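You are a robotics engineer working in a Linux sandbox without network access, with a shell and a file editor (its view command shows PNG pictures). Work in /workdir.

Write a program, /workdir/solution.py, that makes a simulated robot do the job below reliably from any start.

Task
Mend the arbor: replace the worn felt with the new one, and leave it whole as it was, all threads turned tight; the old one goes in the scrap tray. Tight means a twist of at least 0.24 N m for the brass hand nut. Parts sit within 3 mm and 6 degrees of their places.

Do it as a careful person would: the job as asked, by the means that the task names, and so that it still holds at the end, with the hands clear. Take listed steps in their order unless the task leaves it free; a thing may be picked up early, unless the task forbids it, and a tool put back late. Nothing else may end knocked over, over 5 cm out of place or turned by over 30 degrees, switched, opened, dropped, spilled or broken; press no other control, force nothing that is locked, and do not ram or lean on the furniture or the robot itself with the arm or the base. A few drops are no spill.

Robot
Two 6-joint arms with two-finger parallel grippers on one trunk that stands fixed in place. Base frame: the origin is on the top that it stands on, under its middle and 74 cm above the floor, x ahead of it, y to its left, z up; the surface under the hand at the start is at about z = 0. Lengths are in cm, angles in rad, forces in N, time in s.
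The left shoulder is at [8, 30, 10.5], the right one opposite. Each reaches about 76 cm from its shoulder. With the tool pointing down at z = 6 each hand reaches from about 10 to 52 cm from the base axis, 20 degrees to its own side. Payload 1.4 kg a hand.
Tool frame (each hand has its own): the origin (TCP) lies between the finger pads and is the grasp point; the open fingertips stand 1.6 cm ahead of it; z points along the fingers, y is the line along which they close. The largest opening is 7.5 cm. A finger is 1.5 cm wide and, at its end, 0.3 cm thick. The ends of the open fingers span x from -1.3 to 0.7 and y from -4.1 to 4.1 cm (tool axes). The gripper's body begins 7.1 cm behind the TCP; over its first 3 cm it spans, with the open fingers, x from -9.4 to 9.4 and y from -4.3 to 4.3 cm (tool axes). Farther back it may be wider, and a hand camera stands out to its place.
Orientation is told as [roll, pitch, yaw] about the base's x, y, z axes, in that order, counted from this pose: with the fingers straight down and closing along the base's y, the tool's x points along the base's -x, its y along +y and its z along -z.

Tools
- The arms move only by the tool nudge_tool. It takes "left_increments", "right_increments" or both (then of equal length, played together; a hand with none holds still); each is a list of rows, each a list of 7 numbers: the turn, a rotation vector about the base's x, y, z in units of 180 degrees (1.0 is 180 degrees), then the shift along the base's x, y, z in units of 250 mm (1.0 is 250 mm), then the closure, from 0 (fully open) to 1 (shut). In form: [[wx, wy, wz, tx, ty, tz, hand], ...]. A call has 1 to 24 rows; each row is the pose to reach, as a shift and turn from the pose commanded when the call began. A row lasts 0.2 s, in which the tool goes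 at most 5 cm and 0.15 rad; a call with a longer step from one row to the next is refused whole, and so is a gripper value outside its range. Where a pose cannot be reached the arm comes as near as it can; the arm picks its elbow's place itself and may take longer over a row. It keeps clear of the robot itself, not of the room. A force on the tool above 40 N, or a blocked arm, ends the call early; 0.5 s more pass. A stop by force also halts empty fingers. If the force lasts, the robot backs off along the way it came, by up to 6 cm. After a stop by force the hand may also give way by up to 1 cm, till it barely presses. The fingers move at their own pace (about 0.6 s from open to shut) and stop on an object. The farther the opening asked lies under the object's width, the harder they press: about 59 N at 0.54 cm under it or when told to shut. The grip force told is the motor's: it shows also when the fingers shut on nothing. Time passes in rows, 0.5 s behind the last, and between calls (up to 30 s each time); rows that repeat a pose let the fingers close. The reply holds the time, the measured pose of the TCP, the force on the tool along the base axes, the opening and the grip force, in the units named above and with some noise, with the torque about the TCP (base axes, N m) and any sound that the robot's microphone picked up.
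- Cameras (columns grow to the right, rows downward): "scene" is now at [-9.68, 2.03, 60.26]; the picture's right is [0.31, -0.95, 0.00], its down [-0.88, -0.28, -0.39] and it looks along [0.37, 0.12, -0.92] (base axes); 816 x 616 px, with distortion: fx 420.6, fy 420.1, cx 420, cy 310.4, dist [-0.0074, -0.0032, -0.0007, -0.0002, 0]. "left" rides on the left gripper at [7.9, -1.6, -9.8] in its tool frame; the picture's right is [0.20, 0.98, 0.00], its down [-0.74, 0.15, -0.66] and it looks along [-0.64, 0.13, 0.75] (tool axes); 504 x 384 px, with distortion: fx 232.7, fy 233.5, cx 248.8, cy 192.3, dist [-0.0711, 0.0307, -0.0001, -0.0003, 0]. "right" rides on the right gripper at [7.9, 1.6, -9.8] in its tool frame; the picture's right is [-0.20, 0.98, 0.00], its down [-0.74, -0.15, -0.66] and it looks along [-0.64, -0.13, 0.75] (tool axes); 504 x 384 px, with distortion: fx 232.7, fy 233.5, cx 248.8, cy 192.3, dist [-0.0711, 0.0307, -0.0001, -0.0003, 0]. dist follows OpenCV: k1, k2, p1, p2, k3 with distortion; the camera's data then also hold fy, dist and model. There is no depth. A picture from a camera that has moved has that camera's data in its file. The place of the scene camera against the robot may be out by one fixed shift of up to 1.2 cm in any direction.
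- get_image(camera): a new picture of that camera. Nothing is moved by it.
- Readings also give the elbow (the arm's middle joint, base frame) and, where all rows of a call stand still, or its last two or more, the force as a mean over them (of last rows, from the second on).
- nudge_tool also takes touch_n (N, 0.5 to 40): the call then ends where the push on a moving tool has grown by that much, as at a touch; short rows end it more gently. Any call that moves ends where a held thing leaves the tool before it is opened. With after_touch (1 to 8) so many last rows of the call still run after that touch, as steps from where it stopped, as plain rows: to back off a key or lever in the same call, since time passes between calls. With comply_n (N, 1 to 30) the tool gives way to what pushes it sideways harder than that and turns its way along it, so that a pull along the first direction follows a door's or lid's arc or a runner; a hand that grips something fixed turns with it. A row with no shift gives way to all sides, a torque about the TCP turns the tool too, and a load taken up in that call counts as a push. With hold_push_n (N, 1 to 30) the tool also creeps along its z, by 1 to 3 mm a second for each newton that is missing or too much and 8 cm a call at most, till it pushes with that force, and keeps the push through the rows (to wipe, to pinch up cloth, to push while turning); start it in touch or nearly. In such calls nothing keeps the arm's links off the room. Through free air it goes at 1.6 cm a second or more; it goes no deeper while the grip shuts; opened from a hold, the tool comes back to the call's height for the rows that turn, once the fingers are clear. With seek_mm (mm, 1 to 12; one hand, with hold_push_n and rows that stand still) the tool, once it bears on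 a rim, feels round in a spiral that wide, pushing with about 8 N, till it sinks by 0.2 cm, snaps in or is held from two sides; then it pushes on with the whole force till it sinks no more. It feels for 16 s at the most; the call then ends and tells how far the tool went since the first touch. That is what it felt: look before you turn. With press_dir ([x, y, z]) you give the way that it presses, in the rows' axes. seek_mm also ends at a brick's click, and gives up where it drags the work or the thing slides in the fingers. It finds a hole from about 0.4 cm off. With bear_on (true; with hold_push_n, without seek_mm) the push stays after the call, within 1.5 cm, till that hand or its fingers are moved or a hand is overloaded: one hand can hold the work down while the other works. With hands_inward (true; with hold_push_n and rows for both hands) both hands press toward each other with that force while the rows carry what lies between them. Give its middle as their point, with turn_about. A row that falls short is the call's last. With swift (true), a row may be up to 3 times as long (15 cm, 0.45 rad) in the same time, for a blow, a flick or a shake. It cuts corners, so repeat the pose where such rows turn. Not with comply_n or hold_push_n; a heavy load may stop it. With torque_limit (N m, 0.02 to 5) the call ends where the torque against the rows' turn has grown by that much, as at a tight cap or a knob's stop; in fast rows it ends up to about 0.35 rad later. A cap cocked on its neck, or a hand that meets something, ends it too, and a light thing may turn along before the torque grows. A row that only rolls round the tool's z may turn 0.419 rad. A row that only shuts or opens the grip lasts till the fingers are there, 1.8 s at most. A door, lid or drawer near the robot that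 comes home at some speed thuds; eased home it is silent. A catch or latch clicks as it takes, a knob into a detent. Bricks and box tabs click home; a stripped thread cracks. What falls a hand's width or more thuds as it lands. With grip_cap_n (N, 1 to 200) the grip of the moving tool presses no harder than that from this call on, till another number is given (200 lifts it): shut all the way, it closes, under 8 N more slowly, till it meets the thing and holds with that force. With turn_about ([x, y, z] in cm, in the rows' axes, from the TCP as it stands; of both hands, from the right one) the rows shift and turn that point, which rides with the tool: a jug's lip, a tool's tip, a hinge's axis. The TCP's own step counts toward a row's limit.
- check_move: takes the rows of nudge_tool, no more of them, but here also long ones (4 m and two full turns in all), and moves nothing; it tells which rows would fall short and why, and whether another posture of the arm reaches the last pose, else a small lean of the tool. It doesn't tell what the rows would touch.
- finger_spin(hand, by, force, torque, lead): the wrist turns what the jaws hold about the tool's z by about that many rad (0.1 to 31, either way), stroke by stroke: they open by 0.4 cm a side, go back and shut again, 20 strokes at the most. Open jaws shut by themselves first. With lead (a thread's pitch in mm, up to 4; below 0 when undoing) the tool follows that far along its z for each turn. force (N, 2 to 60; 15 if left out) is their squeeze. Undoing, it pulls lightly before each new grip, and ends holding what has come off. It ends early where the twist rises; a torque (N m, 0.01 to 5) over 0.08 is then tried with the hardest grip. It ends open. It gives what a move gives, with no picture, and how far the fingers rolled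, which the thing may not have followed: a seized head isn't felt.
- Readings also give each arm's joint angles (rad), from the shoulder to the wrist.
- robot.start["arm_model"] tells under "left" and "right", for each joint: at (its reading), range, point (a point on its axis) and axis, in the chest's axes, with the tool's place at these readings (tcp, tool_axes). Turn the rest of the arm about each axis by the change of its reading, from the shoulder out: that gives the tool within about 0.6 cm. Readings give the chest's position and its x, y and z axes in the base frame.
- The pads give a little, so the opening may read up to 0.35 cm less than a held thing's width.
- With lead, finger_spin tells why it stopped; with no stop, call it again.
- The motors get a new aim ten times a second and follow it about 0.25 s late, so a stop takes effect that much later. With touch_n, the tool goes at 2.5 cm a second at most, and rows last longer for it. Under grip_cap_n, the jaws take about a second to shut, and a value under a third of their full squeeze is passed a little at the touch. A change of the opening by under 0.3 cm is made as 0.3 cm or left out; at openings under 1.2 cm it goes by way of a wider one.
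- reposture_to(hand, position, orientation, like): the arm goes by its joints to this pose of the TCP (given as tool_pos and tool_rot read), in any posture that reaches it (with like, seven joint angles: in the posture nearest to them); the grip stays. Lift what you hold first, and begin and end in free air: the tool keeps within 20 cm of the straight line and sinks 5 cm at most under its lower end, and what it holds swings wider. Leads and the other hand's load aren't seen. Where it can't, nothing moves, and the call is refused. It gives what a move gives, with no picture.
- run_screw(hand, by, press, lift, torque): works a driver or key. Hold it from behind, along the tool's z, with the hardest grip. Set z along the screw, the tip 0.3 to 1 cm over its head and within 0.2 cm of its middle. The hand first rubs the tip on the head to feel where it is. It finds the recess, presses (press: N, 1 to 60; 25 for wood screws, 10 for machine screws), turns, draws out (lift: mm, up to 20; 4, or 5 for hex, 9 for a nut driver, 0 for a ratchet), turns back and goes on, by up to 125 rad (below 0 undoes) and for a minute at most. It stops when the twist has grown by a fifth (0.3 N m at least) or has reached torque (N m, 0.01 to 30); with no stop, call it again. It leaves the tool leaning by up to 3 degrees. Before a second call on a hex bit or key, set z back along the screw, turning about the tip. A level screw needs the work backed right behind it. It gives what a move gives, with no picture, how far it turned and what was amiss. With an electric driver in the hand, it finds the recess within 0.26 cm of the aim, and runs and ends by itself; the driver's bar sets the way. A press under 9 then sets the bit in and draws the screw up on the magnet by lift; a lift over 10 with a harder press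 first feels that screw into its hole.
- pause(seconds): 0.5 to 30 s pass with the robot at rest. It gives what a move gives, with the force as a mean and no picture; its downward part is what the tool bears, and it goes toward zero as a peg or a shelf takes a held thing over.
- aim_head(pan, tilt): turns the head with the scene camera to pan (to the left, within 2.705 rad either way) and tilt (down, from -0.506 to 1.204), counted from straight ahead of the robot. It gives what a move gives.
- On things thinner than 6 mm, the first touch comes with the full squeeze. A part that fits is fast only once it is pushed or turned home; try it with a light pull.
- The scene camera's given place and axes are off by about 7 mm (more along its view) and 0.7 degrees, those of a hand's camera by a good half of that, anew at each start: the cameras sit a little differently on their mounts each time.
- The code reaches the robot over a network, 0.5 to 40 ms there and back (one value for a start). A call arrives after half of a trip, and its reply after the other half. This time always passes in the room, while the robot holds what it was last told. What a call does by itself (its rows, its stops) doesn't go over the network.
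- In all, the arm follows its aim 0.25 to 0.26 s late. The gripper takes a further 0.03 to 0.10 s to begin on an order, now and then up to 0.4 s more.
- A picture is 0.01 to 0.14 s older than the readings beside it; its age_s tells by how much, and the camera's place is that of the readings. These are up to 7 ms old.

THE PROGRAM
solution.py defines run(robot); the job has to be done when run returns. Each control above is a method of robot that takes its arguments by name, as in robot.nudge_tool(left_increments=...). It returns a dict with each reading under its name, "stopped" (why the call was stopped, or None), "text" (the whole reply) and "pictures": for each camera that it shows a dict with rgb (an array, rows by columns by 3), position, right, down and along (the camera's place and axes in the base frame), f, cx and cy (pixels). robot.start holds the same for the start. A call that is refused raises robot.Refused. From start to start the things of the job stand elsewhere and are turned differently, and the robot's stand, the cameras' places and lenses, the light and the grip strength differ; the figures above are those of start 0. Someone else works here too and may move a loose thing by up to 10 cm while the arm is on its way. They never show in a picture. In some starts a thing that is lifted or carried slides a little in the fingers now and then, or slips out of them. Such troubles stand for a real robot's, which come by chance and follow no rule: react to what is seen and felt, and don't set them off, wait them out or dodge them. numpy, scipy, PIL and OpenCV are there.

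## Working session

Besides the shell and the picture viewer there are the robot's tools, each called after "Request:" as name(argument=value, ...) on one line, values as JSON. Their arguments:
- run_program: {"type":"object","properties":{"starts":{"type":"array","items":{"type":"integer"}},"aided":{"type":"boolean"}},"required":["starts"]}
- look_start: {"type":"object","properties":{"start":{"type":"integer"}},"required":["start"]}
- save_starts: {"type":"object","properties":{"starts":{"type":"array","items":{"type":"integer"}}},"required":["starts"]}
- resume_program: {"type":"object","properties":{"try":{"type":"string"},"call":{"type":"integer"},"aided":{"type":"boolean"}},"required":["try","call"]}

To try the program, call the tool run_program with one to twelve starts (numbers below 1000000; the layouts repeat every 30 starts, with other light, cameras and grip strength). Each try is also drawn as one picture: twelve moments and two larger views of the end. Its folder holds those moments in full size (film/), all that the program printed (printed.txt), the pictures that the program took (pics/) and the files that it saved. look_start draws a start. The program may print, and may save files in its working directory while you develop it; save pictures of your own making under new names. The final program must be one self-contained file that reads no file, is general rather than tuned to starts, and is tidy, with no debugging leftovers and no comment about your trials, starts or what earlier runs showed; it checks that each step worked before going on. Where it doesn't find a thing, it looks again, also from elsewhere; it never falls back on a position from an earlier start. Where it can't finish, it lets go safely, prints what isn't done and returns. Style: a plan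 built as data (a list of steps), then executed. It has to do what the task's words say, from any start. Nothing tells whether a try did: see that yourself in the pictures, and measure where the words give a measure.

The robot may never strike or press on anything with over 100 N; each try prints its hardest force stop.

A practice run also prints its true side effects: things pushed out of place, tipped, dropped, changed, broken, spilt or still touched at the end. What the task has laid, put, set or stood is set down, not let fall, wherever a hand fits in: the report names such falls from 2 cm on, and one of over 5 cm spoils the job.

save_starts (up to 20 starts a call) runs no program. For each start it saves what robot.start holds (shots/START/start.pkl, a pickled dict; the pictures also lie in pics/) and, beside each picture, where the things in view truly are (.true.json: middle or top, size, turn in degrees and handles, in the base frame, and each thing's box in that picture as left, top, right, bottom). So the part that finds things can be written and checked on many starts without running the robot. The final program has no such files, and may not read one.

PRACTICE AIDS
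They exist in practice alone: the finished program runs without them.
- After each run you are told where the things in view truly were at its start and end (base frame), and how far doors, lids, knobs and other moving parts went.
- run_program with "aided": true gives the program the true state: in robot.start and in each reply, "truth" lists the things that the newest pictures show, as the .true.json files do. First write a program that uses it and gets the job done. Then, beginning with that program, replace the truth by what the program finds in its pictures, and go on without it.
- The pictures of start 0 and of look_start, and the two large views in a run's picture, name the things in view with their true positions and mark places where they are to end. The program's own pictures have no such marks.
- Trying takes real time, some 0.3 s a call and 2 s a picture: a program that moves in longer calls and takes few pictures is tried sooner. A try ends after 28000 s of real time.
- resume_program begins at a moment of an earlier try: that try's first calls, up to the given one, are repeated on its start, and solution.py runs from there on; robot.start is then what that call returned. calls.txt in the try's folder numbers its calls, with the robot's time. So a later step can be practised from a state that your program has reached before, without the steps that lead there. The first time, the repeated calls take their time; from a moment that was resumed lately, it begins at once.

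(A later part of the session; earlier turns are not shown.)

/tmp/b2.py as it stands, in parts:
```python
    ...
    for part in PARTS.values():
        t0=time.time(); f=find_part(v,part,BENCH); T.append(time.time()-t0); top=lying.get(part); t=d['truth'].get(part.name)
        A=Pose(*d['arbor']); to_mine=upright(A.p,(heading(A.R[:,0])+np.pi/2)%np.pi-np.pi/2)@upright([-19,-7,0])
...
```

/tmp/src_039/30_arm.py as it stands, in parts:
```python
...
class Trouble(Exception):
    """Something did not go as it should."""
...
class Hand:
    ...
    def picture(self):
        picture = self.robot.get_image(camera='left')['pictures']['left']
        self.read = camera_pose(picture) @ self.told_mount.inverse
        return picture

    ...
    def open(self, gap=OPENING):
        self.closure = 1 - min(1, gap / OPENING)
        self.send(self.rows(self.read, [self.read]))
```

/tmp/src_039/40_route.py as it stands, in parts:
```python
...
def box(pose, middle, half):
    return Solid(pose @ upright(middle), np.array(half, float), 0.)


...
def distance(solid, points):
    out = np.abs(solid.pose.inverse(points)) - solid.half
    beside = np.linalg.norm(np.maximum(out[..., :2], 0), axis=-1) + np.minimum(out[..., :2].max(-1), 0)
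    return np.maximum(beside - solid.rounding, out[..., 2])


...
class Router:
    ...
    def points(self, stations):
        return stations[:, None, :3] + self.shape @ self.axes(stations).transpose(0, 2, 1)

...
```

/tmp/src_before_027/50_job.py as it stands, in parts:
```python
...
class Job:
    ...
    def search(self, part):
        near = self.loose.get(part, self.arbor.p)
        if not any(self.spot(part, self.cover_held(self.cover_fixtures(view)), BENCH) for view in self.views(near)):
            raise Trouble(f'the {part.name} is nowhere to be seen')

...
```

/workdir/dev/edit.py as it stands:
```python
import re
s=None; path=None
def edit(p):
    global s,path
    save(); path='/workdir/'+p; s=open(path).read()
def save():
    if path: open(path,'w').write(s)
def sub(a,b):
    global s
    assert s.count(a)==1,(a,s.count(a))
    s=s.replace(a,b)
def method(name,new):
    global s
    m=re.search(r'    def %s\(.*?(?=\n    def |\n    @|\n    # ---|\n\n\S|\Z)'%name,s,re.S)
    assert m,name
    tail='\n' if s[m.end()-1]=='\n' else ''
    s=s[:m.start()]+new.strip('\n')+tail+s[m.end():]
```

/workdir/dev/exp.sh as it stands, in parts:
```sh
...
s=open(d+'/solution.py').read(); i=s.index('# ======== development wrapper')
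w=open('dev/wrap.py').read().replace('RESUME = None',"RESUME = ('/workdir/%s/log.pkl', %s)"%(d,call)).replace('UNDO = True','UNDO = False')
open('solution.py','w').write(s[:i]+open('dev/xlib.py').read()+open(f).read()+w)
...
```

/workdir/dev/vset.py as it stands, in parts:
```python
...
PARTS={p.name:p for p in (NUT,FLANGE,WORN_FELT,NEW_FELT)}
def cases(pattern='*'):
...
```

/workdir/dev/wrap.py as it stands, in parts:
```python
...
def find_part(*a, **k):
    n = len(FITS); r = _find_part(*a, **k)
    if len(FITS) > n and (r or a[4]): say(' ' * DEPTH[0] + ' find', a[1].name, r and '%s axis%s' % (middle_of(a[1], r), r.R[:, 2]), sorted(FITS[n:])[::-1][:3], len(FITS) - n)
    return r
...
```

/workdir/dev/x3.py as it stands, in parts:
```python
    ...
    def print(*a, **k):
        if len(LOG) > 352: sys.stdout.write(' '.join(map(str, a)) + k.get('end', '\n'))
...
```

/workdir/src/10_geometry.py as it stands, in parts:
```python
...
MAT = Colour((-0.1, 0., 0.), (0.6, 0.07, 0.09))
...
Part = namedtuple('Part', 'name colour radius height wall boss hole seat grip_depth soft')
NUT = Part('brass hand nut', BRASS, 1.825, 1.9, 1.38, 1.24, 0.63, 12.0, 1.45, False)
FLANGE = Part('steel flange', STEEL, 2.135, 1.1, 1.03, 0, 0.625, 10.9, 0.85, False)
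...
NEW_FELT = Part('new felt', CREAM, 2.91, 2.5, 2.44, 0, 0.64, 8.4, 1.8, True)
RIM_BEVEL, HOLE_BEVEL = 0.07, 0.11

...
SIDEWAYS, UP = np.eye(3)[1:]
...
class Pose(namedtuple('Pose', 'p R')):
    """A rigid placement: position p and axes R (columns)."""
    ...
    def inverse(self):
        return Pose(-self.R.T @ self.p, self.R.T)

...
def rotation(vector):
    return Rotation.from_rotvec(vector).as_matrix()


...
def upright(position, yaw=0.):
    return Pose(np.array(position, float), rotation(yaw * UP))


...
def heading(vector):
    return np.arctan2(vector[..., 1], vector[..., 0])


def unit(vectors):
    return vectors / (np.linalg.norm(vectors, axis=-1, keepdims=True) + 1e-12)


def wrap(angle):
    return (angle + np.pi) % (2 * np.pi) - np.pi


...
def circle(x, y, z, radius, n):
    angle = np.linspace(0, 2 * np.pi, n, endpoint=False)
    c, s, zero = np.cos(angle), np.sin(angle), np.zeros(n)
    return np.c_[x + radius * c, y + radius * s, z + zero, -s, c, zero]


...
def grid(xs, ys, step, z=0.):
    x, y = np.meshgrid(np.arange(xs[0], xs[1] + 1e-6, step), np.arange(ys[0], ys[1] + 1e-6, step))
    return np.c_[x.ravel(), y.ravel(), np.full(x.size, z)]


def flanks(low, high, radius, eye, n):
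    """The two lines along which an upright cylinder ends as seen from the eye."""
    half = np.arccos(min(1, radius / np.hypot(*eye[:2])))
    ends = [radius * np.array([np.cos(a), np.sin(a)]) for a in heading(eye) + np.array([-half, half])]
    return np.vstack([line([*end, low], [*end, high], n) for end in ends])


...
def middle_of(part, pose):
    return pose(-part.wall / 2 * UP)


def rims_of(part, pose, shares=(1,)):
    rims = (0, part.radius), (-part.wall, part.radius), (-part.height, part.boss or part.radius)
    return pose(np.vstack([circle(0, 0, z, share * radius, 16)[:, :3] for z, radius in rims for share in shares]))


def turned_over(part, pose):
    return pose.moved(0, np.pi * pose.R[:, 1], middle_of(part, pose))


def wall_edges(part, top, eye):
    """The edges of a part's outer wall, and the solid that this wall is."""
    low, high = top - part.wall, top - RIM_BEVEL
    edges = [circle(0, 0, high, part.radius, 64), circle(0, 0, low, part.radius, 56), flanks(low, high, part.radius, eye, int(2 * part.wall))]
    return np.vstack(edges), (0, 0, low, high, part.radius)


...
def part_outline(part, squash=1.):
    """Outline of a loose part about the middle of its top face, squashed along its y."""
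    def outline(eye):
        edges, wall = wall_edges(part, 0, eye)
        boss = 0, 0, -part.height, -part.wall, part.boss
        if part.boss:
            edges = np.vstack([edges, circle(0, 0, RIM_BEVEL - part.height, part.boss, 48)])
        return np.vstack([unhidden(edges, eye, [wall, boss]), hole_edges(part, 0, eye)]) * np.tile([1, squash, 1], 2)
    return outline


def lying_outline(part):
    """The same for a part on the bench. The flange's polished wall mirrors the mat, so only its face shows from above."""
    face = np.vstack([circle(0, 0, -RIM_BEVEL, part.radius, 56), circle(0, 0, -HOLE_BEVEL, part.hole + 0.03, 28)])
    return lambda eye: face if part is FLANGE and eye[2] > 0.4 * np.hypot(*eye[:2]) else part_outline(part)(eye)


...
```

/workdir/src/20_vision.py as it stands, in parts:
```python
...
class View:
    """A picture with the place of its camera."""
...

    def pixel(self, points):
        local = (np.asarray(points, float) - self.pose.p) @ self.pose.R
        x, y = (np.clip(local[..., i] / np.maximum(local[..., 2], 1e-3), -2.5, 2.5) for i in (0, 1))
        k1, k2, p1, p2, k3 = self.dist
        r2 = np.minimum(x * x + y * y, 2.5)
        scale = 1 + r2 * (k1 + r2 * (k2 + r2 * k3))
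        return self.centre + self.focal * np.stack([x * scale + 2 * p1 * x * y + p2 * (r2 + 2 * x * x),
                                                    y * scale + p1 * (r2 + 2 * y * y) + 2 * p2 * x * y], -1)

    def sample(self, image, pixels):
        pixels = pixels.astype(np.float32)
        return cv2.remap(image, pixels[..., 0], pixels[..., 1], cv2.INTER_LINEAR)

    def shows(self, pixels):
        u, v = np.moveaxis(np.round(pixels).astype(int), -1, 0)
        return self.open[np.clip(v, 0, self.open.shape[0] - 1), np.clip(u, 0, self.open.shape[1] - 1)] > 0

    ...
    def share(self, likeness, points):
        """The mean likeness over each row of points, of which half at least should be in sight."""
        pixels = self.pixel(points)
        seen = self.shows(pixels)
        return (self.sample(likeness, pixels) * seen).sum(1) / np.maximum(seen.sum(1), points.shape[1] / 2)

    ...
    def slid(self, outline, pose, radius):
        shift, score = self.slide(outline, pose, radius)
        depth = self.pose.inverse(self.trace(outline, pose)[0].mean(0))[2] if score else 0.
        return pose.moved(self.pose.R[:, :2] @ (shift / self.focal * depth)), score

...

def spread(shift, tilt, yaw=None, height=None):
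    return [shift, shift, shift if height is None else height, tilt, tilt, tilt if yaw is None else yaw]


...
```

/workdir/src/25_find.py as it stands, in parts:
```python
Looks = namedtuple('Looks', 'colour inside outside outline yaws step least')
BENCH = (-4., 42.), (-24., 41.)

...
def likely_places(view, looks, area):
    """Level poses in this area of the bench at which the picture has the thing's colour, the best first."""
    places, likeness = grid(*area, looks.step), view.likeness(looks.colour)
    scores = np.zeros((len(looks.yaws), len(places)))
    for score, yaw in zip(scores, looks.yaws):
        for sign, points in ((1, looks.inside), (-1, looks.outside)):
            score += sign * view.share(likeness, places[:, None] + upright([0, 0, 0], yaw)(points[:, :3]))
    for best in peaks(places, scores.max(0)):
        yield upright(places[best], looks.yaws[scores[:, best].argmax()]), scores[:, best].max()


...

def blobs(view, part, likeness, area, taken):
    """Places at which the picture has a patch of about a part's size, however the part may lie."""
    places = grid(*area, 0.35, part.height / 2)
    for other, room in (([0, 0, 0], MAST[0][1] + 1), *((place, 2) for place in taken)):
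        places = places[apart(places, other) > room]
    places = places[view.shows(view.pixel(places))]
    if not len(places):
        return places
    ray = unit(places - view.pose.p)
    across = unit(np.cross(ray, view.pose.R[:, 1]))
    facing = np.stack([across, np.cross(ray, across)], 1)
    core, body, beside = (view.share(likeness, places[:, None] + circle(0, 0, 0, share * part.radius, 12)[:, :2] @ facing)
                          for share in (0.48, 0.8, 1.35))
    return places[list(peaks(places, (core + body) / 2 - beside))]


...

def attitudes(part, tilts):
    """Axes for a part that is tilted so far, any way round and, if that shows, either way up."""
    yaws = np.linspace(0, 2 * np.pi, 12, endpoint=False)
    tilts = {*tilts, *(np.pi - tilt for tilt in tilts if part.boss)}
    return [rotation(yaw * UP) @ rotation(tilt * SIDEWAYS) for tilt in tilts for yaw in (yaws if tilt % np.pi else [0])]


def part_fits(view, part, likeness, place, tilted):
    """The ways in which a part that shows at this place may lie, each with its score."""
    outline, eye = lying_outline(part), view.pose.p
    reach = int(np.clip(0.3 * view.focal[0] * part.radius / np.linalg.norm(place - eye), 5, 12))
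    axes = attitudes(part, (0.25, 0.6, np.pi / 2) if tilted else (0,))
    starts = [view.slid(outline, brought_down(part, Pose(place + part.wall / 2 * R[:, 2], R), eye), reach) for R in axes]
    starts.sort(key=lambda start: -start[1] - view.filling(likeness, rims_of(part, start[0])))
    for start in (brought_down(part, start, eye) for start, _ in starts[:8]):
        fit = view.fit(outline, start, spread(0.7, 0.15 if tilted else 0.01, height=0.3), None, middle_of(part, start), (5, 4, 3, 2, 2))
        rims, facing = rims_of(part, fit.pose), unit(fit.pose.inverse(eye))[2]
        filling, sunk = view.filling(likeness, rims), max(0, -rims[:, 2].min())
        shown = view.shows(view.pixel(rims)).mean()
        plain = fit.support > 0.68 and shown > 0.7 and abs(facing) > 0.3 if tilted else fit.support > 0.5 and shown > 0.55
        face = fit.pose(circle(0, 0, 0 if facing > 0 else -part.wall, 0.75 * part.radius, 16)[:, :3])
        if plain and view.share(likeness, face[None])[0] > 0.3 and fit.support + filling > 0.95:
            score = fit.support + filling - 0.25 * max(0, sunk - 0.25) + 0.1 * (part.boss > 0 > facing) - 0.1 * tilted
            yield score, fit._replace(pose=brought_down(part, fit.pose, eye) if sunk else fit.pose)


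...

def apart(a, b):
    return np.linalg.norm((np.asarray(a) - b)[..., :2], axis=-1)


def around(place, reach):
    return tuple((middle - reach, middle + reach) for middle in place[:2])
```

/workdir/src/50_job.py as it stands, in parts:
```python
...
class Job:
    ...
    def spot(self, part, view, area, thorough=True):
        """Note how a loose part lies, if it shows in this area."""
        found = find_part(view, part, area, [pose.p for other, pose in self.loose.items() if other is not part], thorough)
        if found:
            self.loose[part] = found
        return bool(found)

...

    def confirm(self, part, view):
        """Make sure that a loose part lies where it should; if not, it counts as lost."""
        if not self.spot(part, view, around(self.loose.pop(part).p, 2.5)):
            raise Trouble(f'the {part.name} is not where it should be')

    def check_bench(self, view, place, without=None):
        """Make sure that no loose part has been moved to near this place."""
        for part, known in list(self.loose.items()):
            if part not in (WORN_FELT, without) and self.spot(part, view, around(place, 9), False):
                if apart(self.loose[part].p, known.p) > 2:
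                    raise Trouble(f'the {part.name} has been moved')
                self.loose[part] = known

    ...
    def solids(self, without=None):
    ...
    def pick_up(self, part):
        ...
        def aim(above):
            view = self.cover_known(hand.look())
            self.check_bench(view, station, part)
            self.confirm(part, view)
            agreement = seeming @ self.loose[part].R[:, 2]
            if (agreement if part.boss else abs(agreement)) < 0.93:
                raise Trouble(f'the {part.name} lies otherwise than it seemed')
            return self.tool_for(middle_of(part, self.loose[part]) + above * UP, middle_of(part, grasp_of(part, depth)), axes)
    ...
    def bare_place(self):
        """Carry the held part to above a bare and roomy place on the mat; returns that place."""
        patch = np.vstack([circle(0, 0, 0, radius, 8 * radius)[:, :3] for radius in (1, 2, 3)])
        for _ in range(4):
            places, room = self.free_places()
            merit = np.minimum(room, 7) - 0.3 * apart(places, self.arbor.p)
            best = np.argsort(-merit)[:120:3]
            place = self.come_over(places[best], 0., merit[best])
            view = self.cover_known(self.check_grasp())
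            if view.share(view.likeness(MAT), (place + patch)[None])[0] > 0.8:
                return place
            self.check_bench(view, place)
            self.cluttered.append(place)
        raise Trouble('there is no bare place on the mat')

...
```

```bash
cd /workdir; python3 - <<'E'
exec(open('dev/edit.py').read())
edit('src/10_geometry.py')
sub("1.825, 1.9, 1.38, 1.24, 0.63","1.825, 1.9, 1.38, 1.16, 0.63")
sub("RIM_BEVEL, HOLE_BEVEL = 0.07, 0.11","RIM_BEVEL, HOLE_BEVEL, KNURL = 0.07, 0.11, 0.07")
sub('''    """Outline of a loose part about the middle of its top face, squashed along its y."""
    def outline(eye):
        edges, wall = wall_edges(part, 0, eye)
''','''    """Outline of a loose part about the middle of its top face, squashed along its y."""
    def outline(eye):
        knurl_shows = part is NUT and unit(eye)[2] < 0.5
        edges, wall = wall_edges(part._replace(radius=part.radius - KNURL * knurl_shows), 0, eye)
''')
sub("flanks(low, high, part.radius, eye, int(2 * part.wall))","flanks(low, high, part.radius, eye, int(2 * part.wall))")
edit('src/20_vision.py')
sub('''    def pixel(self, points):''','''    def painted(self, shades):
        """The same view, with these shades from 0 to 1 for its picture."""
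        other = View({**self.picture, 'rgb': np.dstack([255 * shades] * 3)}, self.pose)
        other.open = self.open
        return other

    def pixel(self, points):''')
edit('src/25_find.py')
i=s.index('def part_fits'); j=s.index('def apart')
s=s[:i]+'''def part_fits(view, patch, part, place, tilted):
    """The ways in which a part that shows at this place may lie, each with its score.

    A tilted outline is first laid on the patch of the part's colour, which has fewer edges to mislead it.
    """
    outline, eye, likeness = lying_outline(part), view.pose.p, patch.rgb[..., 0] / 255
    reach = int(np.clip(0.4 * view.focal[0] * part.radius / np.linalg.norm(place - eye), 5, 14))
    guesses = [Pose(place + part.wall / 2 * R[:, 2], R) for R in attitudes(part, (0.25, 0.6, np.pi / 2) if tilted else (0,))]
    starts = [(patch if tilted else view).slid(outline, brought_down(part, guess, eye), reach)[0] for guess in guesses]
    starts.sort(key=lambda start: -view.filling(likeness, rims_of(part, start)))
    for start in (brought_down(part, start, eye) for start in starts[:10]):
        play, middle = spread(0.7, 0.15 if tilted else 0.01, height=0.3), middle_of(part, start)
        rough = patch.fit(outline, start, play, None, middle, (8, 6, 4)).pose if tilted else start
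        fit = view.fit(outline, start, play, rough, middle, (4, 3, 2, 2))
        rims, facing = rims_of(part, fit.pose), unit(fit.pose.inverse(eye))[2]
        face = fit.pose(circle(0, 0, 0 if facing > 0 else -part.wall, 0.75 * part.radius, 16)[:, :3])
        filling, sunk = view.filling(likeness, rims), max(0, -rims[:, 2].min())
        shown = view.shows(view.pixel(rims)).mean()
        plain = fit.support + filling > 1.15 and shown > 0.7 and (part.boss or abs(facing) > 0.3) if tilted else shown > 0.55
        if plain and fit.support > 0.5 and view.share(likeness, face[None])[0] > 0.3 and fit.support + filling > 0.95:
            score = fit.support + filling - 0.25 * max(0, sunk - 0.25) + 0.05 * (part.boss > 0 > facing) - 0.05 * tilted
            yield score, fit._replace(pose=brought_down(part, fit.pose, eye) if sunk else fit.pose)


def find_part(view, part, area, taken=(), thorough=True):
    """The pose of a loose part in this area of the bench, or None; if not thorough, only of one that lies flat."""
    likeness, found = view.likeness(part.colour), []
    patch = view.painted(likeness)
    for place in blobs(view, part, likeness, area, taken):
        fits = list(part_fits(view, patch, part, place, False))
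        if thorough and all(fit.support < 0.8 for _, fit in fits + found):
            fits += part_fits(view, patch, part, place, True)
        found += fits
    if not found:
        return None
    pose = max(found, key=lambda scored: scored[0])[1].pose
    return pose if part.boss or pose.R[2, 2] > 0 else turned_over(part, pose)


'''+s[j:]
save()
E
cat > /tmp/b3.py <<'E'
exec(open('/workdir/dev/vset.py').read())
import collections,time
S=collections.Counter(); T=[]; k=0
for pat in sys.argv[1:]:
  for run_,d,v,lying in cases(pat):
    for part in PARTS.values():
        t=d['truth'].get(part.name)
        if not t or t['centre'][2]>5 or part.name==d['held']: continue
        if t['tilt']<5 and part is not NUT: continue
        A=Pose(*d['arbor']); c=(upright(A.p,(heading(A.R[:,0])+np.pi/2)%np.pi-np.pi/2)@upright([-19,-7,0]))(t['centre'])
        vis=v.shows(v.pixel(upright(c)(circle(0,0,0,part.radius+.3,16)[:,:3]))).mean()
        if vis<.5: continue
        t0=time.time(); f=find_part(v,part,around(c,2.5)); T.append(time.time()-t0)
        tt=t['tilt'] if part.boss else min(t['tilt'],180-t['tilt']); cls='%s%d'%(part.name[:2],round(tt/30)*30)
        if f is None: r='miss' if vis>.9 else 'hid'
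        else:
            tilt=np.degrees(np.arccos(np.clip(f.R[2,2],-1,1))); r='ok' if abs(tilt-tt)<12 and apart(middle_of(part,f),c)<1.5 else 'WRONG'
        S[cls,r]+=1
        if r in('miss','WRONG') or (60<tt<120 and f and '-v' in sys.argv): print(r,run_,d['n'],d['cam'],part.name,t['tilt'],'vis%.1f'%vis,f and (middle_of(part,f)-c,f.R[:,2]))
print(sorted(S.items()),np.percentile(T,[50,90,100]))
E
python3 /tmp/b3.py '041*' '037*' -v > /tmp/o1 2>&1 & python3 /tmp/b3.py '039*' '036*' > /tmp/o2 2>&1; wait; cat /tmp/o1 /tmp/o2 | sed 's/array//g'
```

```text
ok 041_start20 119 left brass hand nut 90 vis1.0 (([-0.38,  0.44,  0.06]), ([ 0.2 , -0.98,  0.05]))
ok 041_start20 121 left brass hand nut 90 vis1.0 (([-0.48,  0.51,  0.05]), ([-0.26,  0.96, -0.05]))
ok 041_start20 125 left brass hand nut 90 vis1.0 (([ 0.06, -0.12,  0.23]), ([ 0.22, -0.98,  0.03]))
ok 041_start20 130 left brass hand nut 90 vis1.0 (([ 0.  , -0.1 ,  0.09]), ([-0.31,  0.95,  0.1 ]))
ok 041_start20 132 left brass hand nut 90 vis1.0 (([ 0.06, -0.37,  0.07]), ([ 0.14, -0.99,  0.05]))
ok 041_start20 133 scene brass hand nut 90 vis1.0 (([1.19, 0.67, 0.13]), ([ 0.28, -0.94, -0.2 ]))
ok 041_start20 135 left brass hand nut 90 vis1.0 (([0.18, 0.04, 0.09]), ([ 0.27, -0.96, -0.11]))
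WRONG 041_start20 137 left brass hand nut 90 vis1.0 (([0.02, 0.09, 0.13]), ([ 0.27, -0.93, -0.23]))
ok 041_start20 140 left brass hand nut 90 vis1.0 (([ 0.37, -0.06,  0.06]), ([ 0.23, -0.97, -0.05]))
ok 041_start20 141 scene brass hand nut 90 vis1.0 (([0.84, 1.11, 0.12]), ([ 0.29, -0.94, -0.2 ]))
WRONG 041_start20 145 left brass hand nut 90 vis0.8 (([ 0.36,  0.48, -1.11]), ([ 0., -0., -1.]))
ok 041_start20 149 left brass hand nut 90 vis1.0 (([-0.34, -0.39,  0.03]), ([ 0.22, -0.98,  0.01]))
ok 041_start20 151 left brass hand nut 90 vis1.0 (([-0.33, -0.4 ,  0.03]), ([ 0.23, -0.97,  0.01]))
ok 041_start20 152 scene brass hand nut 90 vis1.0 (([0.65, 0.59, 0.12]), ([-0.3 ,  0.93,  0.19]))
ok 041_start20 154 left brass hand nut 90 vis1.0 (([ 0.22, -0.21,  0.12]), ([ 0.16, -0.97,  0.19]))
ok 041_start20 156 left brass hand nut 90 vis1.0 (([0.05, 0.1 , 0.12]), ([ 0.24, -0.95, -0.2 ]))
ok 041_start20 159 left brass hand nut 90 vis1.0 (([ 0.35, -0.04,  0.05]), ([ 0.23, -0.97, -0.04]))
ok 041_start20 163 left brass hand nut 90 vis1.0 (([-0.05,  0.  ,  0.06]), ([-0.21,  0.98, -0.06]))
miss 041_start20 168 left brass hand nut 90 vis1.0 None
ok 041_start20 173 left brass hand nut 90 vis1.0 (([ 0.08, -0.07,  0.34]), ([ 0.21, -0.98,  0.04]))
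ok 041_start20 178 left brass hand nut 90 vis1.0 (([-0.08, -0.02,  0.06]), ([-0.2 ,  0.98, -0.05]))
ok 041_start20 180 left brass hand nut 90 vis1.0 (([-0.08,  0.01,  0.05]), ([ 0.19, -0.98,  0.04]))
ok 041_start20 186 left brass hand nut 90 vis1.0 (([ 0.1 , -0.16,  0.09]), ([ 0.2 , -0.98,  0.02]))
ok 041_start20 191 left brass hand nut 90 vis1.0 (([-0.02, -0.45,  0.19]), ([ 0.21, -0.98, -0.03]))
WRONG 037_start17 154 left worn felt 13 vis0.7 (([-0.7 ,  1.34,  0.01]), ([ 0.06, -0.22,  0.97]))
[(('br0', 'hid'), 2), (('br0', 'ok'), 33), (('br180', 'ok'), 5), (('br90', 'WRONG'), 2), (('br90', 'miss'), 1), (('br90', 'ok'), 21), (('wo0', 'WRONG'), 1), (('wo0', 'hid'), 2), (('wo0', 'ok'), 16)] [0.67 0.96 2.15]
WRONG 039_start20 96 scene brass hand nut 180 vis1.0 (([0.43, 0.82, 0.56]), ([-0.31, -0.22,  0.93]))
WRONG 036_start18 199 left brass hand nut 0 vis0.6 (([-0.  , -0.07,  0.24]), ([-0.02, -0.02, -1.  ]))
[(('br0', 'WRONG'), 1), (('br0', 'hid'), 32), (('br0', 'ok'), 226), (('br180', 'WRONG'), 1), (('br180', 'ok'), 13)] [0.13 0.64 1.23]
```

```bash
cd /workdir; python3 - <<'E'
exec(open('dev/edit.py').read())
edit('src/25_find.py')
i=s.index('def attitudes'); j=s.index('def apart')
s=s[:i]+'''def lay_outline(view, patch, part, place, tilted):
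    """Fits for the ways in which a part that shows at this place may lie.

    A tilted outline is first laid on the patch of the part's colour, which has fewer edges to mislead it.
    """
    outline, eye = lying_outline(part), view.pose.p
    reach = int(np.clip(0.4 * view.focal[0] * part.radius / np.linalg.norm(place - eye), 5, 14))
    turns = product((0.25, 0.6, np.pi / 2), np.linspace(0, 2 * np.pi, 12, endpoint=False)) if tilted else [(0, 0)]
    guesses = [Pose(place + part.wall / 2 * R[:, 2], R) for R in (rotation(yaw * UP) @ rotation(tilt * SIDEWAYS) for tilt, yaw in turns)]
    if part.boss:
        guesses += [turned_over(part, guess) for guess in guesses]
    starts = [(patch if tilted else view).slid(outline, brought_down(part, guess, eye), reach)[0] for guess in guesses]
    starts.sort(key=lambda start: -patch.filling(rims_of(part, start)))
    play = spread(0.7, 0.15 if tilted else 0.01, height=0.3)
    for start in (brought_down(part, start, eye) for start in starts[:8]):
        middle = middle_of(part, start)
        rough = patch.fit(outline, start, play, None, middle, (8, 6, 4)).pose if tilted else start
        fit = view.fit(outline, start, play, rough, middle, (4, 3, 2, 2))
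        yield fit
        if tilted and part.boss:
            yield view.fit(outline, turned_over(part, fit.pose), play, None, middle, (4, 3, 2, 2))


def merit_of(fit, patch, part, tilted):
    """How well a fit agrees with the picture and with the mat under it; 0 if not well enough."""
    rims, facing = rims_of(part, fit.pose), unit(fit.pose.inverse(patch.pose.p))[2]
    face = fit.pose(circle(0, 0, 0 if facing > 0 else -part.wall, 0.75 * part.radius, 16)[:, :3])
    agreement, shown = fit.support + patch.filling(rims), patch.shows(patch.pixel(rims)).mean()
    if fit.support < 0.5 or patch.share(face[None])[0] < 0.3 or agreement < 0.95 + 0.2 * tilted or shown < 0.55 + 0.15 * tilted:
        return 0
    if tilted and abs(facing) < 0.3 and not part.boss:  # seen edge on, a plain disc looks like any strip
        return 0
    return agreement + 0.25 * min(0, rims[:, 2].min() + 0.25) + 0.05 * (part.boss > 0 > facing) - 0.05 * tilted


def find_part(view, part, area, taken=(), thorough=True):
    """The pose of a loose part in this area of the bench, or None; if not thorough, only of one that lies flat."""
    patch = Patches(view, part.colour)
    places, best, best_merit = blobs(patch, part, area, taken), None, 0
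    for tilted in (False, True):
        for fit in (fit for place in places for fit in lay_outline(view, patch, part, place, tilted)):
            merit = merit_of(fit, patch, part, tilted)
            if merit > best_merit:
                best, best_merit = fit, merit
        if not thorough or best and best.support > 0.8:
            break
    if not best:
        return None
    pose = brought_down(part, best.pose, view.pose.p) if rims_of(part, best.pose)[:, 2].min() < 0 else best.pose
    return pose if part.boss or pose.R[2, 2] > 0 else turned_over(part, pose)


'''+s[j:]
sub('''def blobs(view, part, likeness, area, taken):''','''def blobs(view, part, area, taken):''')
sub("view.share(likeness, places[:, None] + circle","view.share(places[:, None] + circle")
sub('''    places, likeness = grid(*area, looks.step), view.likeness(looks.colour)
''','''    places, patches = grid(*area, looks.step), Patches(view, looks.colour)
''')
sub("view.share(likeness, places[:, None] + upright","patches.share(places[:, None] + upright")
edit('src/20_vision.py')
for name in ('painted','likeness','share','filling'):
    m=re.search(r'    def %s\(.*?\n\n'%name,s,re.S); s=s[:m.start()]+s[m.end():]
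sub('''def spread(shift''','''class Patches(View):
    """A view whose picture tells how like one colour each pixel is."""

    def __init__(self, view, colour):
        self.likeness = np.exp(-0.5 * (((view.tint - view.mat - colour.tint) / colour.tolerance) ** 4).sum(2)).astype(np.float32)
        super().__init__({**view.picture, 'rgb': np.dstack([255 * self.likeness] * 3)}, view.pose)
        self.open = view.open

    def share(self, points):
        """The mean likeness over each row of points, of which half at least should be in sight."""
        pixels = self.pixel(points)
        seen = self.shows(pixels)
        return (self.sample(self.likeness, pixels) * seen).sum(1) / np.maximum(seen.sum(1), points.shape[1] / 2)

    def filling(self, corners):
        """How much greater the likeness is on the body with these corners than round it."""
        body = cv2.fillConvexPoly(np.zeros_like(self.open), cv2.convexHull(np.round(self.pixel(corners)).astype(np.int32)), 1)
        near, far = (cv2.dilate(body, np.ones((size, size), np.uint8)) for size in (3, 13))
        return cv2.mean(self.likeness, body & self.open)[0] - cv2.mean(self.likeness, (far - near) & self.open)[0]


def spread(shift''')
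edit('src/50_job.py')
sub("view.share(view.likeness(MAT), (place + patch)[None])[0]","Patches(view, MAT).share((place + patch)[None])[0]")
method('confirm','''    def confirm(self, part, view):
        """Make sure that a loose part lies where it should; if not, it counts as lost."""
        known = self.loose.pop(part)
        if not self.spot(part, view, around(middle_of(part, known), 2.5)):
            raise Trouble(f'the {part.name} is not where it should be')
        axis = self.loose[part].R[:, 2]
        if abs(axis[2]) < 0.5 and axis @ known.R[:, 2] < 0:  # on edge its two faces are hard to tell apart
            self.loose[part] = turned_over(part, self.loose[part])
''')
sub("""            agreement = seeming @ self.loose[part].R[:, 2]
            if (agreement if part.boss else abs(agreement)) < 0.93:
""","""            if seeming @ self.loose[part].R[:, 2] < 0.92:
""")
save()
E
python3 /tmp/b3.py '041*' '037*' -v > /tmp/o1 2>&1 & python3 /tmp/b3.py '039*' '036*' > /tmp/o2 2>&1; wait; cat /tmp/o1 /tmp/o2 | sed 's/array//g'
```

```text
WRONG 041_start20 119 left brass hand nut 90 vis1.0 (([-0.29,  0.26, -0.08]), ([-0.04,  0.66,  0.75]))
WRONG 041_start20 121 left brass hand nut 90 vis1.0 (([-0.37,  0.22, -0.09]), ([-0.07,  0.65,  0.76]))
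ok 041_start20 125 left brass hand nut 90 vis1.0 (([ 0.05, -0.11,  0.26]), ([ 0.21, -0.98,  0.03]))
ok 041_start20 130 left brass hand nut 90 vis1.0 (([ 0.  , -0.45,  0.13]), ([ 0.17, -0.98,  0.07]))
ok 041_start20 132 left brass hand nut 90 vis1.0 (([ 0.06, -0.37,  0.07]), ([ 0.14, -0.99,  0.05]))
ok 041_start20 133 scene brass hand nut 90 vis1.0 (([1.19, 0.67, 0.13]), ([ 0.28, -0.94, -0.2 ]))
ok 041_start20 135 left brass hand nut 90 vis1.0 (([0.16, 0.04, 0.09]), ([ 0.26, -0.96, -0.12]))
WRONG 041_start20 137 left brass hand nut 90 vis1.0 (([0.02, 0.09, 0.13]), ([ 0.27, -0.93, -0.23]))
ok 041_start20 140 left brass hand nut 90 vis1.0 (([ 0.37, -0.06,  0.06]), ([ 0.23, -0.97, -0.05]))
ok 041_start20 141 scene brass hand nut 90 vis1.0 (([0.84, 1.11, 0.12]), ([ 0.29, -0.94, -0.2 ]))
WRONG 041_start20 145 left brass hand nut 90 vis0.8 (([ 0.36,  0.48, -1.11]), ([ 0., -0., -1.]))
ok 041_start20 149 left brass hand nut 90 vis1.0 (([-0.34, -0.39,  0.03]), ([ 0.22, -0.98,  0.01]))
ok 041_start20 151 left brass hand nut 90 vis1.0 (([-0.33, -0.4 ,  0.03]), ([ 0.23, -0.97,  0.01]))
ok 041_start20 152 scene brass hand nut 90 vis1.0 (([0.64, 0.6 , 0.12]), ([-0.3 ,  0.93,  0.19]))
ok 041_start20 154 left brass hand nut 90 vis1.0 (([ 0.22, -0.21,  0.12]), ([ 0.16, -0.97,  0.19]))
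ok 041_start20 156 left brass hand nut 90 vis1.0 (([0.05, 0.1 , 0.12]), ([ 0.24, -0.95, -0.2 ]))
ok 041_start20 159 left brass hand nut 90 vis1.0 (([0.35, 0.04, 0.05]), ([-0.23,  0.97,  0.04]))
WRONG 041_start20 163 left brass hand nut 90 vis1.0 (([ 0.24, -0.79, -0.59]), ([-0.,  0.,  1.]))
miss 041_start20 168 left brass hand nut 90 vis1.0 None
ok 041_start20 173 left brass hand nut 90 vis1.0 (([ 0.08, -0.07,  0.34]), ([ 0.21, -0.98,  0.04]))
ok 041_start20 178 left brass hand nut 90 vis1.0 (([-0.07, -0.09,  0.07]), ([ 0.2 , -0.98,  0.04]))
ok 041_start20 180 left brass hand nut 90 vis1.0 (([-0.08,  0.01,  0.05]), ([ 0.2 , -0.98,  0.04]))
ok 041_start20 186 left brass hand nut 90 vis1.0 (([ 0.1 , -0.16,  0.09]), ([ 0.2 , -0.98,  0.02]))
ok 041_start20 191 left brass hand nut 90 vis1.0 (([-0.02, -0.45,  0.19]), ([ 0.21, -0.98, -0.03]))
WRONG 037_start17 154 left worn felt 13 vis0.7 (([-0.7 ,  1.34,  0.01]), ([ 0.06, -0.22,  0.97]))
WRONG 037_start20 102 left brass hand nut 0 vis0.5 (([ 0.22,  0.16, -0.22]), ([ 0.,  0., -1.]))
[(('br0', 'WRONG'), 1), (('br0', 'hid'), 1), (('br0', 'ok'), 33), (('br180', 'ok'), 5), (('br90', 'WRONG'), 5), (('br90', 'miss'), 1), (('br90', 'ok'), 18), (('wo0', 'WRONG'), 1), (('wo0', 'hid'), 2), (('wo0', 'ok'), 16)] [0.77 1.08 1.72]
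WRONG 039_start20 96 scene brass hand nut 180 vis1.0 (([0.43, 0.82, 0.56]), ([-0.31, -0.22,  0.93]))
WRONG 036_start18 199 left brass hand nut 0 vis0.6 (([-0.  , -0.07,  0.24]), ([-0.02, -0.02, -1.  ]))
[(('br0', 'WRONG'), 1), (('br0', 'hid'), 32), (('br0', 'ok'), 226), (('br180', 'WRONG'), 1), (('br180', 'ok'), 13)] [0.12 0.72 1.78]
```

```bash
cd /workdir; python3 - <<'E'
exec(open('dev/edit.py').read())
edit('src/25_find.py')
i=s.index('def lay_outline'); j=s.index('def apart')
s=s[:i]+'''def lay_outline(view, patches, part, place, attitude):
    """Fits for a part that shows at this place and lies in this attitude, any way round and either way up.

    A tilted outline is first laid on the patch of the part's colour, which has fewer edges to mislead it.
    """
    outline, eye, flat = lying_outline(part), view.pose.p, attitude is FLAT
    reach = int(np.clip(0.4 * view.focal[0] * part.radius / np.linalg.norm(place - eye), 5, 14))
    yaws = np.linspace(0, 2 * np.pi, 1 if flat else 12, endpoint=False)
    axes = [rotation(yaw * UP) @ rotation(tilt * SIDEWAYS) for yaw in yaws for tilt in attitude.tilts]
    guesses = [brought_down(part, Pose(place + part.wall / 2 * R[:, 2], R), eye) for R in axes]
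    starts = [brought_down(part, (view if flat else patches).slid(outline, guess, reach)[0], eye) for guess in guesses]
    for start in sorted(starts, key=lambda start: -patches.filling(rims_of(part, start)))[:6]:
        middle = middle_of(part, start)
        rough = start if flat else patches.fit(outline, start, attitude.play, None, middle, (8, 6, 4)).pose
        fit = view.fit(outline, start, attitude.play, rough, middle, (4, 3, 2, 2))
        yield fit
        if part.boss:
            yield view.fit(outline, brought_down(part, turned_over(part, fit.pose), eye), attitude.play, None, middle, (4, 3, 2, 2))


def merit_of(fit, patches, part, attitude):
    """How well a fit agrees with the picture and with the mat under it; 0 if not well enough."""
    rims, facing = rims_of(part, fit.pose), unit(fit.pose.inverse(patches.pose.p))[2]
    face = fit.pose(circle(0, 0, 0 if facing > 0 else -part.wall, 0.75 * part.radius, 16)[:, :3])
    agreement = fit.support + patches.filling(rims)
    if fit.support < 0.5 or agreement < attitude.least or patches.shows(patches.pixel(rims)).mean() < 0.6:
        return 0
    if not part.boss and (patches.share(face[None])[0] < 0.3 or abs(facing) < 0.3 and attitude is not FLAT):
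        return 0  # only its face tells a plain disc from other things
    return agreement + 0.25 * min(0, rims[:, 2].min() + 0.25) + 0.05 * (part.boss > 0 > facing) - 0.05 * (attitude is not FLAT)


def find_part(view, part, area, taken, props, attitudes=(FLAT, ON_EDGE, LEANING)):
    """The pose of a loose part in this area of the bench, or None. Props are the solids that it could lean on."""
    patches = Patches(view, part.colour)
    best, best_merit = None, 0
    for attitude, place in product(attitudes, blobs(patches, part, area, taken)):
        if attitude is not FLAT and best and best.support > 0.85:
            break
        if attitude is not LEANING or min(distance(solid, place) for solid in props) < part.radius + 1:
            for fit in lay_outline(view, patches, part, place, attitude):
                merit = merit_of(fit, patches, part, attitude)
                if merit > best_merit:
                    best, best_merit = fit, merit
    if not best:
        return None
    pose = brought_down(part, best.pose, view.pose.p) if rims_of(part, best.pose)[:, 2].min() < 0 else best.pose
    return pose if part.boss or pose.R[2, 2] > 0 else turned_over(part, pose)


'''+s[j:]
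sub('''BENCH = (-4''','''Attitude = namedtuple('Attitude', 'tilts play least')
FLAT = Attitude([0.], spread(0.7, 0.01, height=0.3), 0.95)
ON_EDGE = Attitude([np.pi / 2], spread(0.7, 0.02, 0.25, 0.3), 1.1)
LEANING = Attitude([0.25, 0.6, 1.], spread(0.7, 0.15, height=0.3), 1.15)
BENCH = (-4''')
edit('src/50_job.py')
method('spot','''    def spot(self, part, view, area, **options):
        """Note how a loose part lies, if it shows in this area."""
        taken = [middle_of(other, pose) for other, pose in self.loose.items() if other is not part]
        found = find_part(view, part, area, taken, self.solids(part), **options)
        if found:
            self.loose[part] = found
        return bool(found)
''')
sub("around(place, 9), False)","around(place, 9), attitudes=[FLAT])")
edit('dev/wrap.py')
sub("(r or a[4])","(r or not k)")
save()
E
cat >> dev/vset.py <<'E'
def props(d):
    A=Pose(*d['arbor']); return [box(A,[0,0,.77],[4.5,5.5,.77]),box(upright([15,-10,0]),[0,0,1.5],[6.5,6.5,1.5])]
E
sed -i 's/find_part(v,part,around(c,2.5))/find_part(v,part,around(c,2.5),[],props(d))/' /tmp/b3.py; sed -i 's/find_part(v,part,BENCH)/find_part(v,part,BENCH,[],props(d))/' /tmp/b2.py
python3 /tmp/b3.py '041*' '037*' -v > /tmp/o1 2>&1 & python3 /tmp/b3.py '039*' '036*' > /tmp/o2 2>&1; wait; cat /tmp/o1 /tmp/o2 | sed 's/array//g'
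```

```text
ok 041_start20 119 left brass hand nut 90 vis1.0 (([-0.38,  0.44,  0.04]), ([ 0.2 , -0.98,  0.03]))
ok 041_start20 121 left brass hand nut 90 vis1.0 (([-0.44,  0.41,  0.04]), ([ 0.16, -0.99,  0.02]))
ok 041_start20 125 left brass hand nut 90 vis1.0 (([ 0.11, -0.18,  0.06]), ([ 0.22, -0.98,  0.01]))
ok 041_start20 130 left brass hand nut 90 vis1.0 (([ 0.06, -0.32,  0.03]), ([ 0.21, -0.98, -0.01]))
ok 041_start20 132 left brass hand nut 90 vis1.0 (([ 0.05, -0.31,  0.03]), ([ 0.24, -0.97, -0.01]))
ok 041_start20 133 scene brass hand nut 90 vis1.0 (([1.31, 0.38, 0.04]), ([ 0.18, -0.98, -0.01]))
ok 041_start20 135 left brass hand nut 90 vis1.0 (([ 0.19, -0.07,  0.05]), ([ 0.24, -0.97, -0.04]))
ok 041_start20 137 left brass hand nut 90 vis1.0 (([ 0.1 , -0.16,  0.03]), ([ 0.23, -0.97, -0.  ]))
ok 041_start20 140 left brass hand nut 90 vis1.0 (([ 0.37, -0.07,  0.14]), ([ 0.23, -0.97, -0.02]))
ok 041_start20 141 scene brass hand nut 90 vis1.0 (([0.97, 0.82, 0.03]), ([ 0.19, -0.98, -0.  ]))
ok 041_start20 145 left brass hand nut 90 vis0.8 (([ 0.04, -0.19,  0.03]), ([ 0.2 , -0.98,  0.01]))
ok 041_start20 149 left brass hand nut 90 vis1.0 (([-0.31, -0.4 ,  0.03]), ([ 0.24, -0.97,  0.01]))
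ok 041_start20 151 left brass hand nut 90 vis1.0 (([-0.32, -0.4 ,  0.03]), ([ 0.24, -0.97,  0.01]))
ok 041_start20 152 scene brass hand nut 90 vis1.0 (([0.77, 0.3 , 0.07]), ([-0.2 ,  0.98, -0.  ]))
ok 041_start20 154 left brass hand nut 90 vis1.0 (([0.17, 0.01, 0.05]), ([ 0.24, -0.97, -0.02]))
ok 041_start20 156 left brass hand nut 90 vis1.0 (([ 0.14, -0.08,  0.03]), ([-0.2 ,  0.98, -0.  ]))
ok 041_start20 159 left brass hand nut 90 vis1.0 (([0.35, 0.03, 0.04]), ([-0.24,  0.97,  0.01]))
ok 041_start20 163 left brass hand nut 90 vis1.0 (([-0.04, -0.07,  0.06]), ([ 0.2 , -0.98,  0.04]))
ok 041_start20 168 left brass hand nut 90 vis1.0 (([-0.39,  0.41,  0.05]), ([ 0.22, -0.97,  0.03]))
ok 041_start20 173 left brass hand nut 90 vis1.0 (([ 0.13, -0.13,  0.16]), ([ 0.2 , -0.98,  0.02]))
ok 041_start20 178 left brass hand nut 90 vis1.0 (([-0.07, -0.08,  0.08]), ([ 0.19, -0.98,  0.03]))
ok 041_start20 180 left brass hand nut 90 vis1.0 (([-0.08,  0.01,  0.05]), ([ 0.2 , -0.98,  0.04]))
ok 041_start20 186 left brass hand nut 90 vis1.0 (([ 0.11, -0.17,  0.03]), ([ 0.21, -0.98,  0.  ]))
ok 041_start20 191 left brass hand nut 90 vis1.0 (([ 0.01, -0.44,  0.14]), ([ 0.21, -0.98, -0.01]))
WRONG 037_start17 154 left worn felt 13 vis0.7 (([-0.78,  1.57,  0.15]), ([ 0.08, -0.22,  0.97]))
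WRONG 037_start17 180 left worn felt 13 vis0.7 (([-0.77,  1.48,  0.08]), ([ 0.07, -0.21,  0.98]))
[(('br0', 'hid'), 5), (('br0', 'ok'), 30), (('br180', 'ok'), 5), (('br90', 'ok'), 24), (('wo0', 'WRONG'), 2), (('wo0', 'hid'), 2), (('wo0', 'ok'), 15)] [0.26 0.73 1.51]
WRONG 039_start20 96 scene brass hand nut 180 vis1.0 (([0.28, 0.67, 0.21]), ([-0.,  0.,  1.]))
WRONG 039_start3 149 left brass hand nut 0 vis0.6 (([-0.72, -0.26,  0.83]), ([-0.45, -0.9 ,  0.  ]))
WRONG 039_start3 168 left brass hand nut 0 vis0.5 (([ 0.18, -0.16, -0.01]), ([ 0.,  0., -1.]))
WRONG 036_start11 180 left brass hand nut 0 vis0.6 (([ 0.24, -0.36, -0.16]), ([ 0., -0., -1.]))
WRONG 036_start16 168 left brass hand nut 0 vis0.6 (([-0.76,  0.54,  0.92]), ([ 0.84, -0.54, -0.01]))
WRONG 036_start16 191 left brass hand nut 0 vis0.5 (([-0.61,  0.74,  0.83]), ([ 0.69, -0.73, -0.  ]))
WRONG 036_start18 199 left brass hand nut 0 vis0.6 (([ 0.34, -0.43, -0.16]), ([ 0., -0., -1.]))
[(('br0', 'WRONG'), 6), (('br0', 'hid'), 54), (('br0', 'ok'), 199), (('br180', 'WRONG'), 1), (('br180', 'ok'), 13)] [0.08 0.26 0.81]
```

```bash
cd /workdir; python3 - <<'E'
exec(open('dev/edit.py').read())
edit('src/25_find.py')
sub("'tilts play least'","'tilts play least_agreement least_shown'")
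sub("height=0.3), 0.95)","height=0.3), 0.95, 0.45)")
sub("0.25, 0.3), 1.1)","0.25, 0.3), 1.1, 0.7)")
sub("height=0.3), 1.15)","height=0.3), 1.15, 0.7)")
sub("""    agreement = fit.support + patches.filling(rims)
    if fit.support < 0.5 or agreement < attitude.least or patches.shows(patches.pixel(rims)).mean() < 0.6:
""","""    agreement, shown = fit.support + patches.filling(rims), patches.shows(patches.pixel(rims)).mean()
    if fit.support < 0.5 or agreement < attitude.least_agreement or shown < attitude.least_shown:
""")
save()
E
dev/build.sh; dev/resume.sh 039_start20 94; python3 /tmp/b2.py '03[79]*' 7 > /tmp/o1 2>&1 & python3 /tmp/b2.py '036*' 5 > /tmp/o2 2>&1; wait; cat /tmp/o1 /tmp/o2
```

```text
1685 solution.py
94:94 187.9 s nudge_tool
188 308.9 s nudge_tool
miss 037_start17 136 scene new felt [22.87 29.69  1.3 ] 0
FALSE 037_start17 154 left worn felt [24.06  0.42  3.12] 14 [24.64 -0.7   1.9 ] None
miss 037_start17 162 scene new felt [22.87 29.69  1.3 ] 0
TILT 037_start17 164 left worn felt 33 13
FALSE 037_start17 180 left worn felt [24.02  0.53  3.16] 13 [24.64 -0.7   1.9 ] None
TILT 039_start20 96 scene brass hand nut 0 180
FALSE 039_start20 150 left steel flange [  6.3  -25.34   1.1 ] 0 [18.84 27.74  0.6 ] None
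FALSE 039_start20 156 left worn felt [ 15.21 -12.42   2.63] 0 [ 15.   -10.53   1.7 ] None
FALSE 039_start20 158 left worn felt [ 15.41 -13.35   2.51] 0 [ 15.   -10.53   1.7 ] None
FALSE 039_start22 10 left steel flange [  5.19 -21.27   1.1 ] 0 None None
Counter({'none': 582, 'hit': 192, 'odd': 27, 'false': 6, 'miss': 2, 'tilt': 2}) [0.17 0.66 1.76]
FALSE 036_start18 12 left steel flange [-5.39  9.36  1.16] 0 None None
TILT 036_start18 195 left brass hand nut 180 0
miss 036_start2 118 scene steel flange [28.88 -1.36  0.6 ] 0
miss 036_start2 170 scene steel flange [28.88 -1.36  0.6 ] 0
miss 036_start2 179 scene steel flange [28.88 -1.36  0.6 ] 0
miss 036_start2 188 scene steel flange [28.88 -1.36  0.6 ] 0
miss 036_start2 197 scene steel flange [28.88 -1.36  0.6 ] 0
miss 036_start2 206 scene steel flange [28.88 -1.36  0.6 ] 0
Counter({'none': 535, 'hit': 113, 'miss': 6, 'false': 1, 'tilt': 1, 'odd': 0}) [0.12 0.61 1.35]
```

Request:
resume_program(try="039_start20", call=94, aided=true)

```text
start 20: the program ran to its end; ended at 689 s after 300 calls; force stops 0; side effects: none; picture: runs/042_start20/film.png
truly, at the start (base frame, cm): new felt middle [9.9, 10.1, 1.3], turned 120.0 degrees; steel flange middle [19.0, 7.0, 11.5], turned -90.0 degrees; brass hand nut middle [19.0, 7.0, 12.9], turned -90.0 degrees; worn felt middle [19.0, 7.0, 9.7], turned -90.0 degrees; tray top [15.0, -10.0, 0.4], turned -90.0 degrees; leaflet middle [42.3, 9.7, 13.3], turned -86.0 degrees; gauge holder middle [23.0, 50.0, 2.4], turned -90.0 degrees; black clamp knob middle [9.0, 45.0, 1.1], turned 90.0 degrees; blue gauge arm middle [10.4, 53.0, 1.2], turned -86.0 degrees; scrap tray middle [15.0, -10.0, 1.5], turned -90.0 degrees; leaflet middle [41.9, 68.0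, 13.3], turned -90.0 degrees; granite gauge stand middle [18.0, 68.0, 9.1], turned -90.0 degrees
truly, at the end (base frame, cm): new felt middle [19.0, 7.0, 9.6], turned -164.0 degrees; steel flange middle [19.0, 7.0, 11.4], turned 104.0 degrees; brass hand nut middle [19.0, 7.0, 12.9], turned 175.0 degrees; worn felt middle [15.3, -10.2, 1.7], turned -133.0 degrees; tray top [15.0, -10.0, 0.4], turned -90.0 degrees; scrap tray middle [15.0, -10.0, 1.5], turned -90.0 degrees; leaflet middle [42.3, 9.7, 13.3], turned -86.0 degrees; black clamp knob middle [9.0, 45.0, 1.1], turned 90.0 degrees
unscrew the nut and lay it aside: the part slipped out of the fingers
unscrew the nut and lay it aside: the brass hand nut lies slanted in the fingers
unscrew the nut and lay it aside: the brass hand nut lies slanted in the fingers
put the flange back: the steel flange is not where it should be
The arbor is mended.
calls 395 real 476 cpu 34 troubles ['TROUBLE in come_above the part slipped out of the fingers []', 'TROUBLE in steer the steel flange is not where it should be [(0.87, 84), (0.84, 101), (0.5']
```

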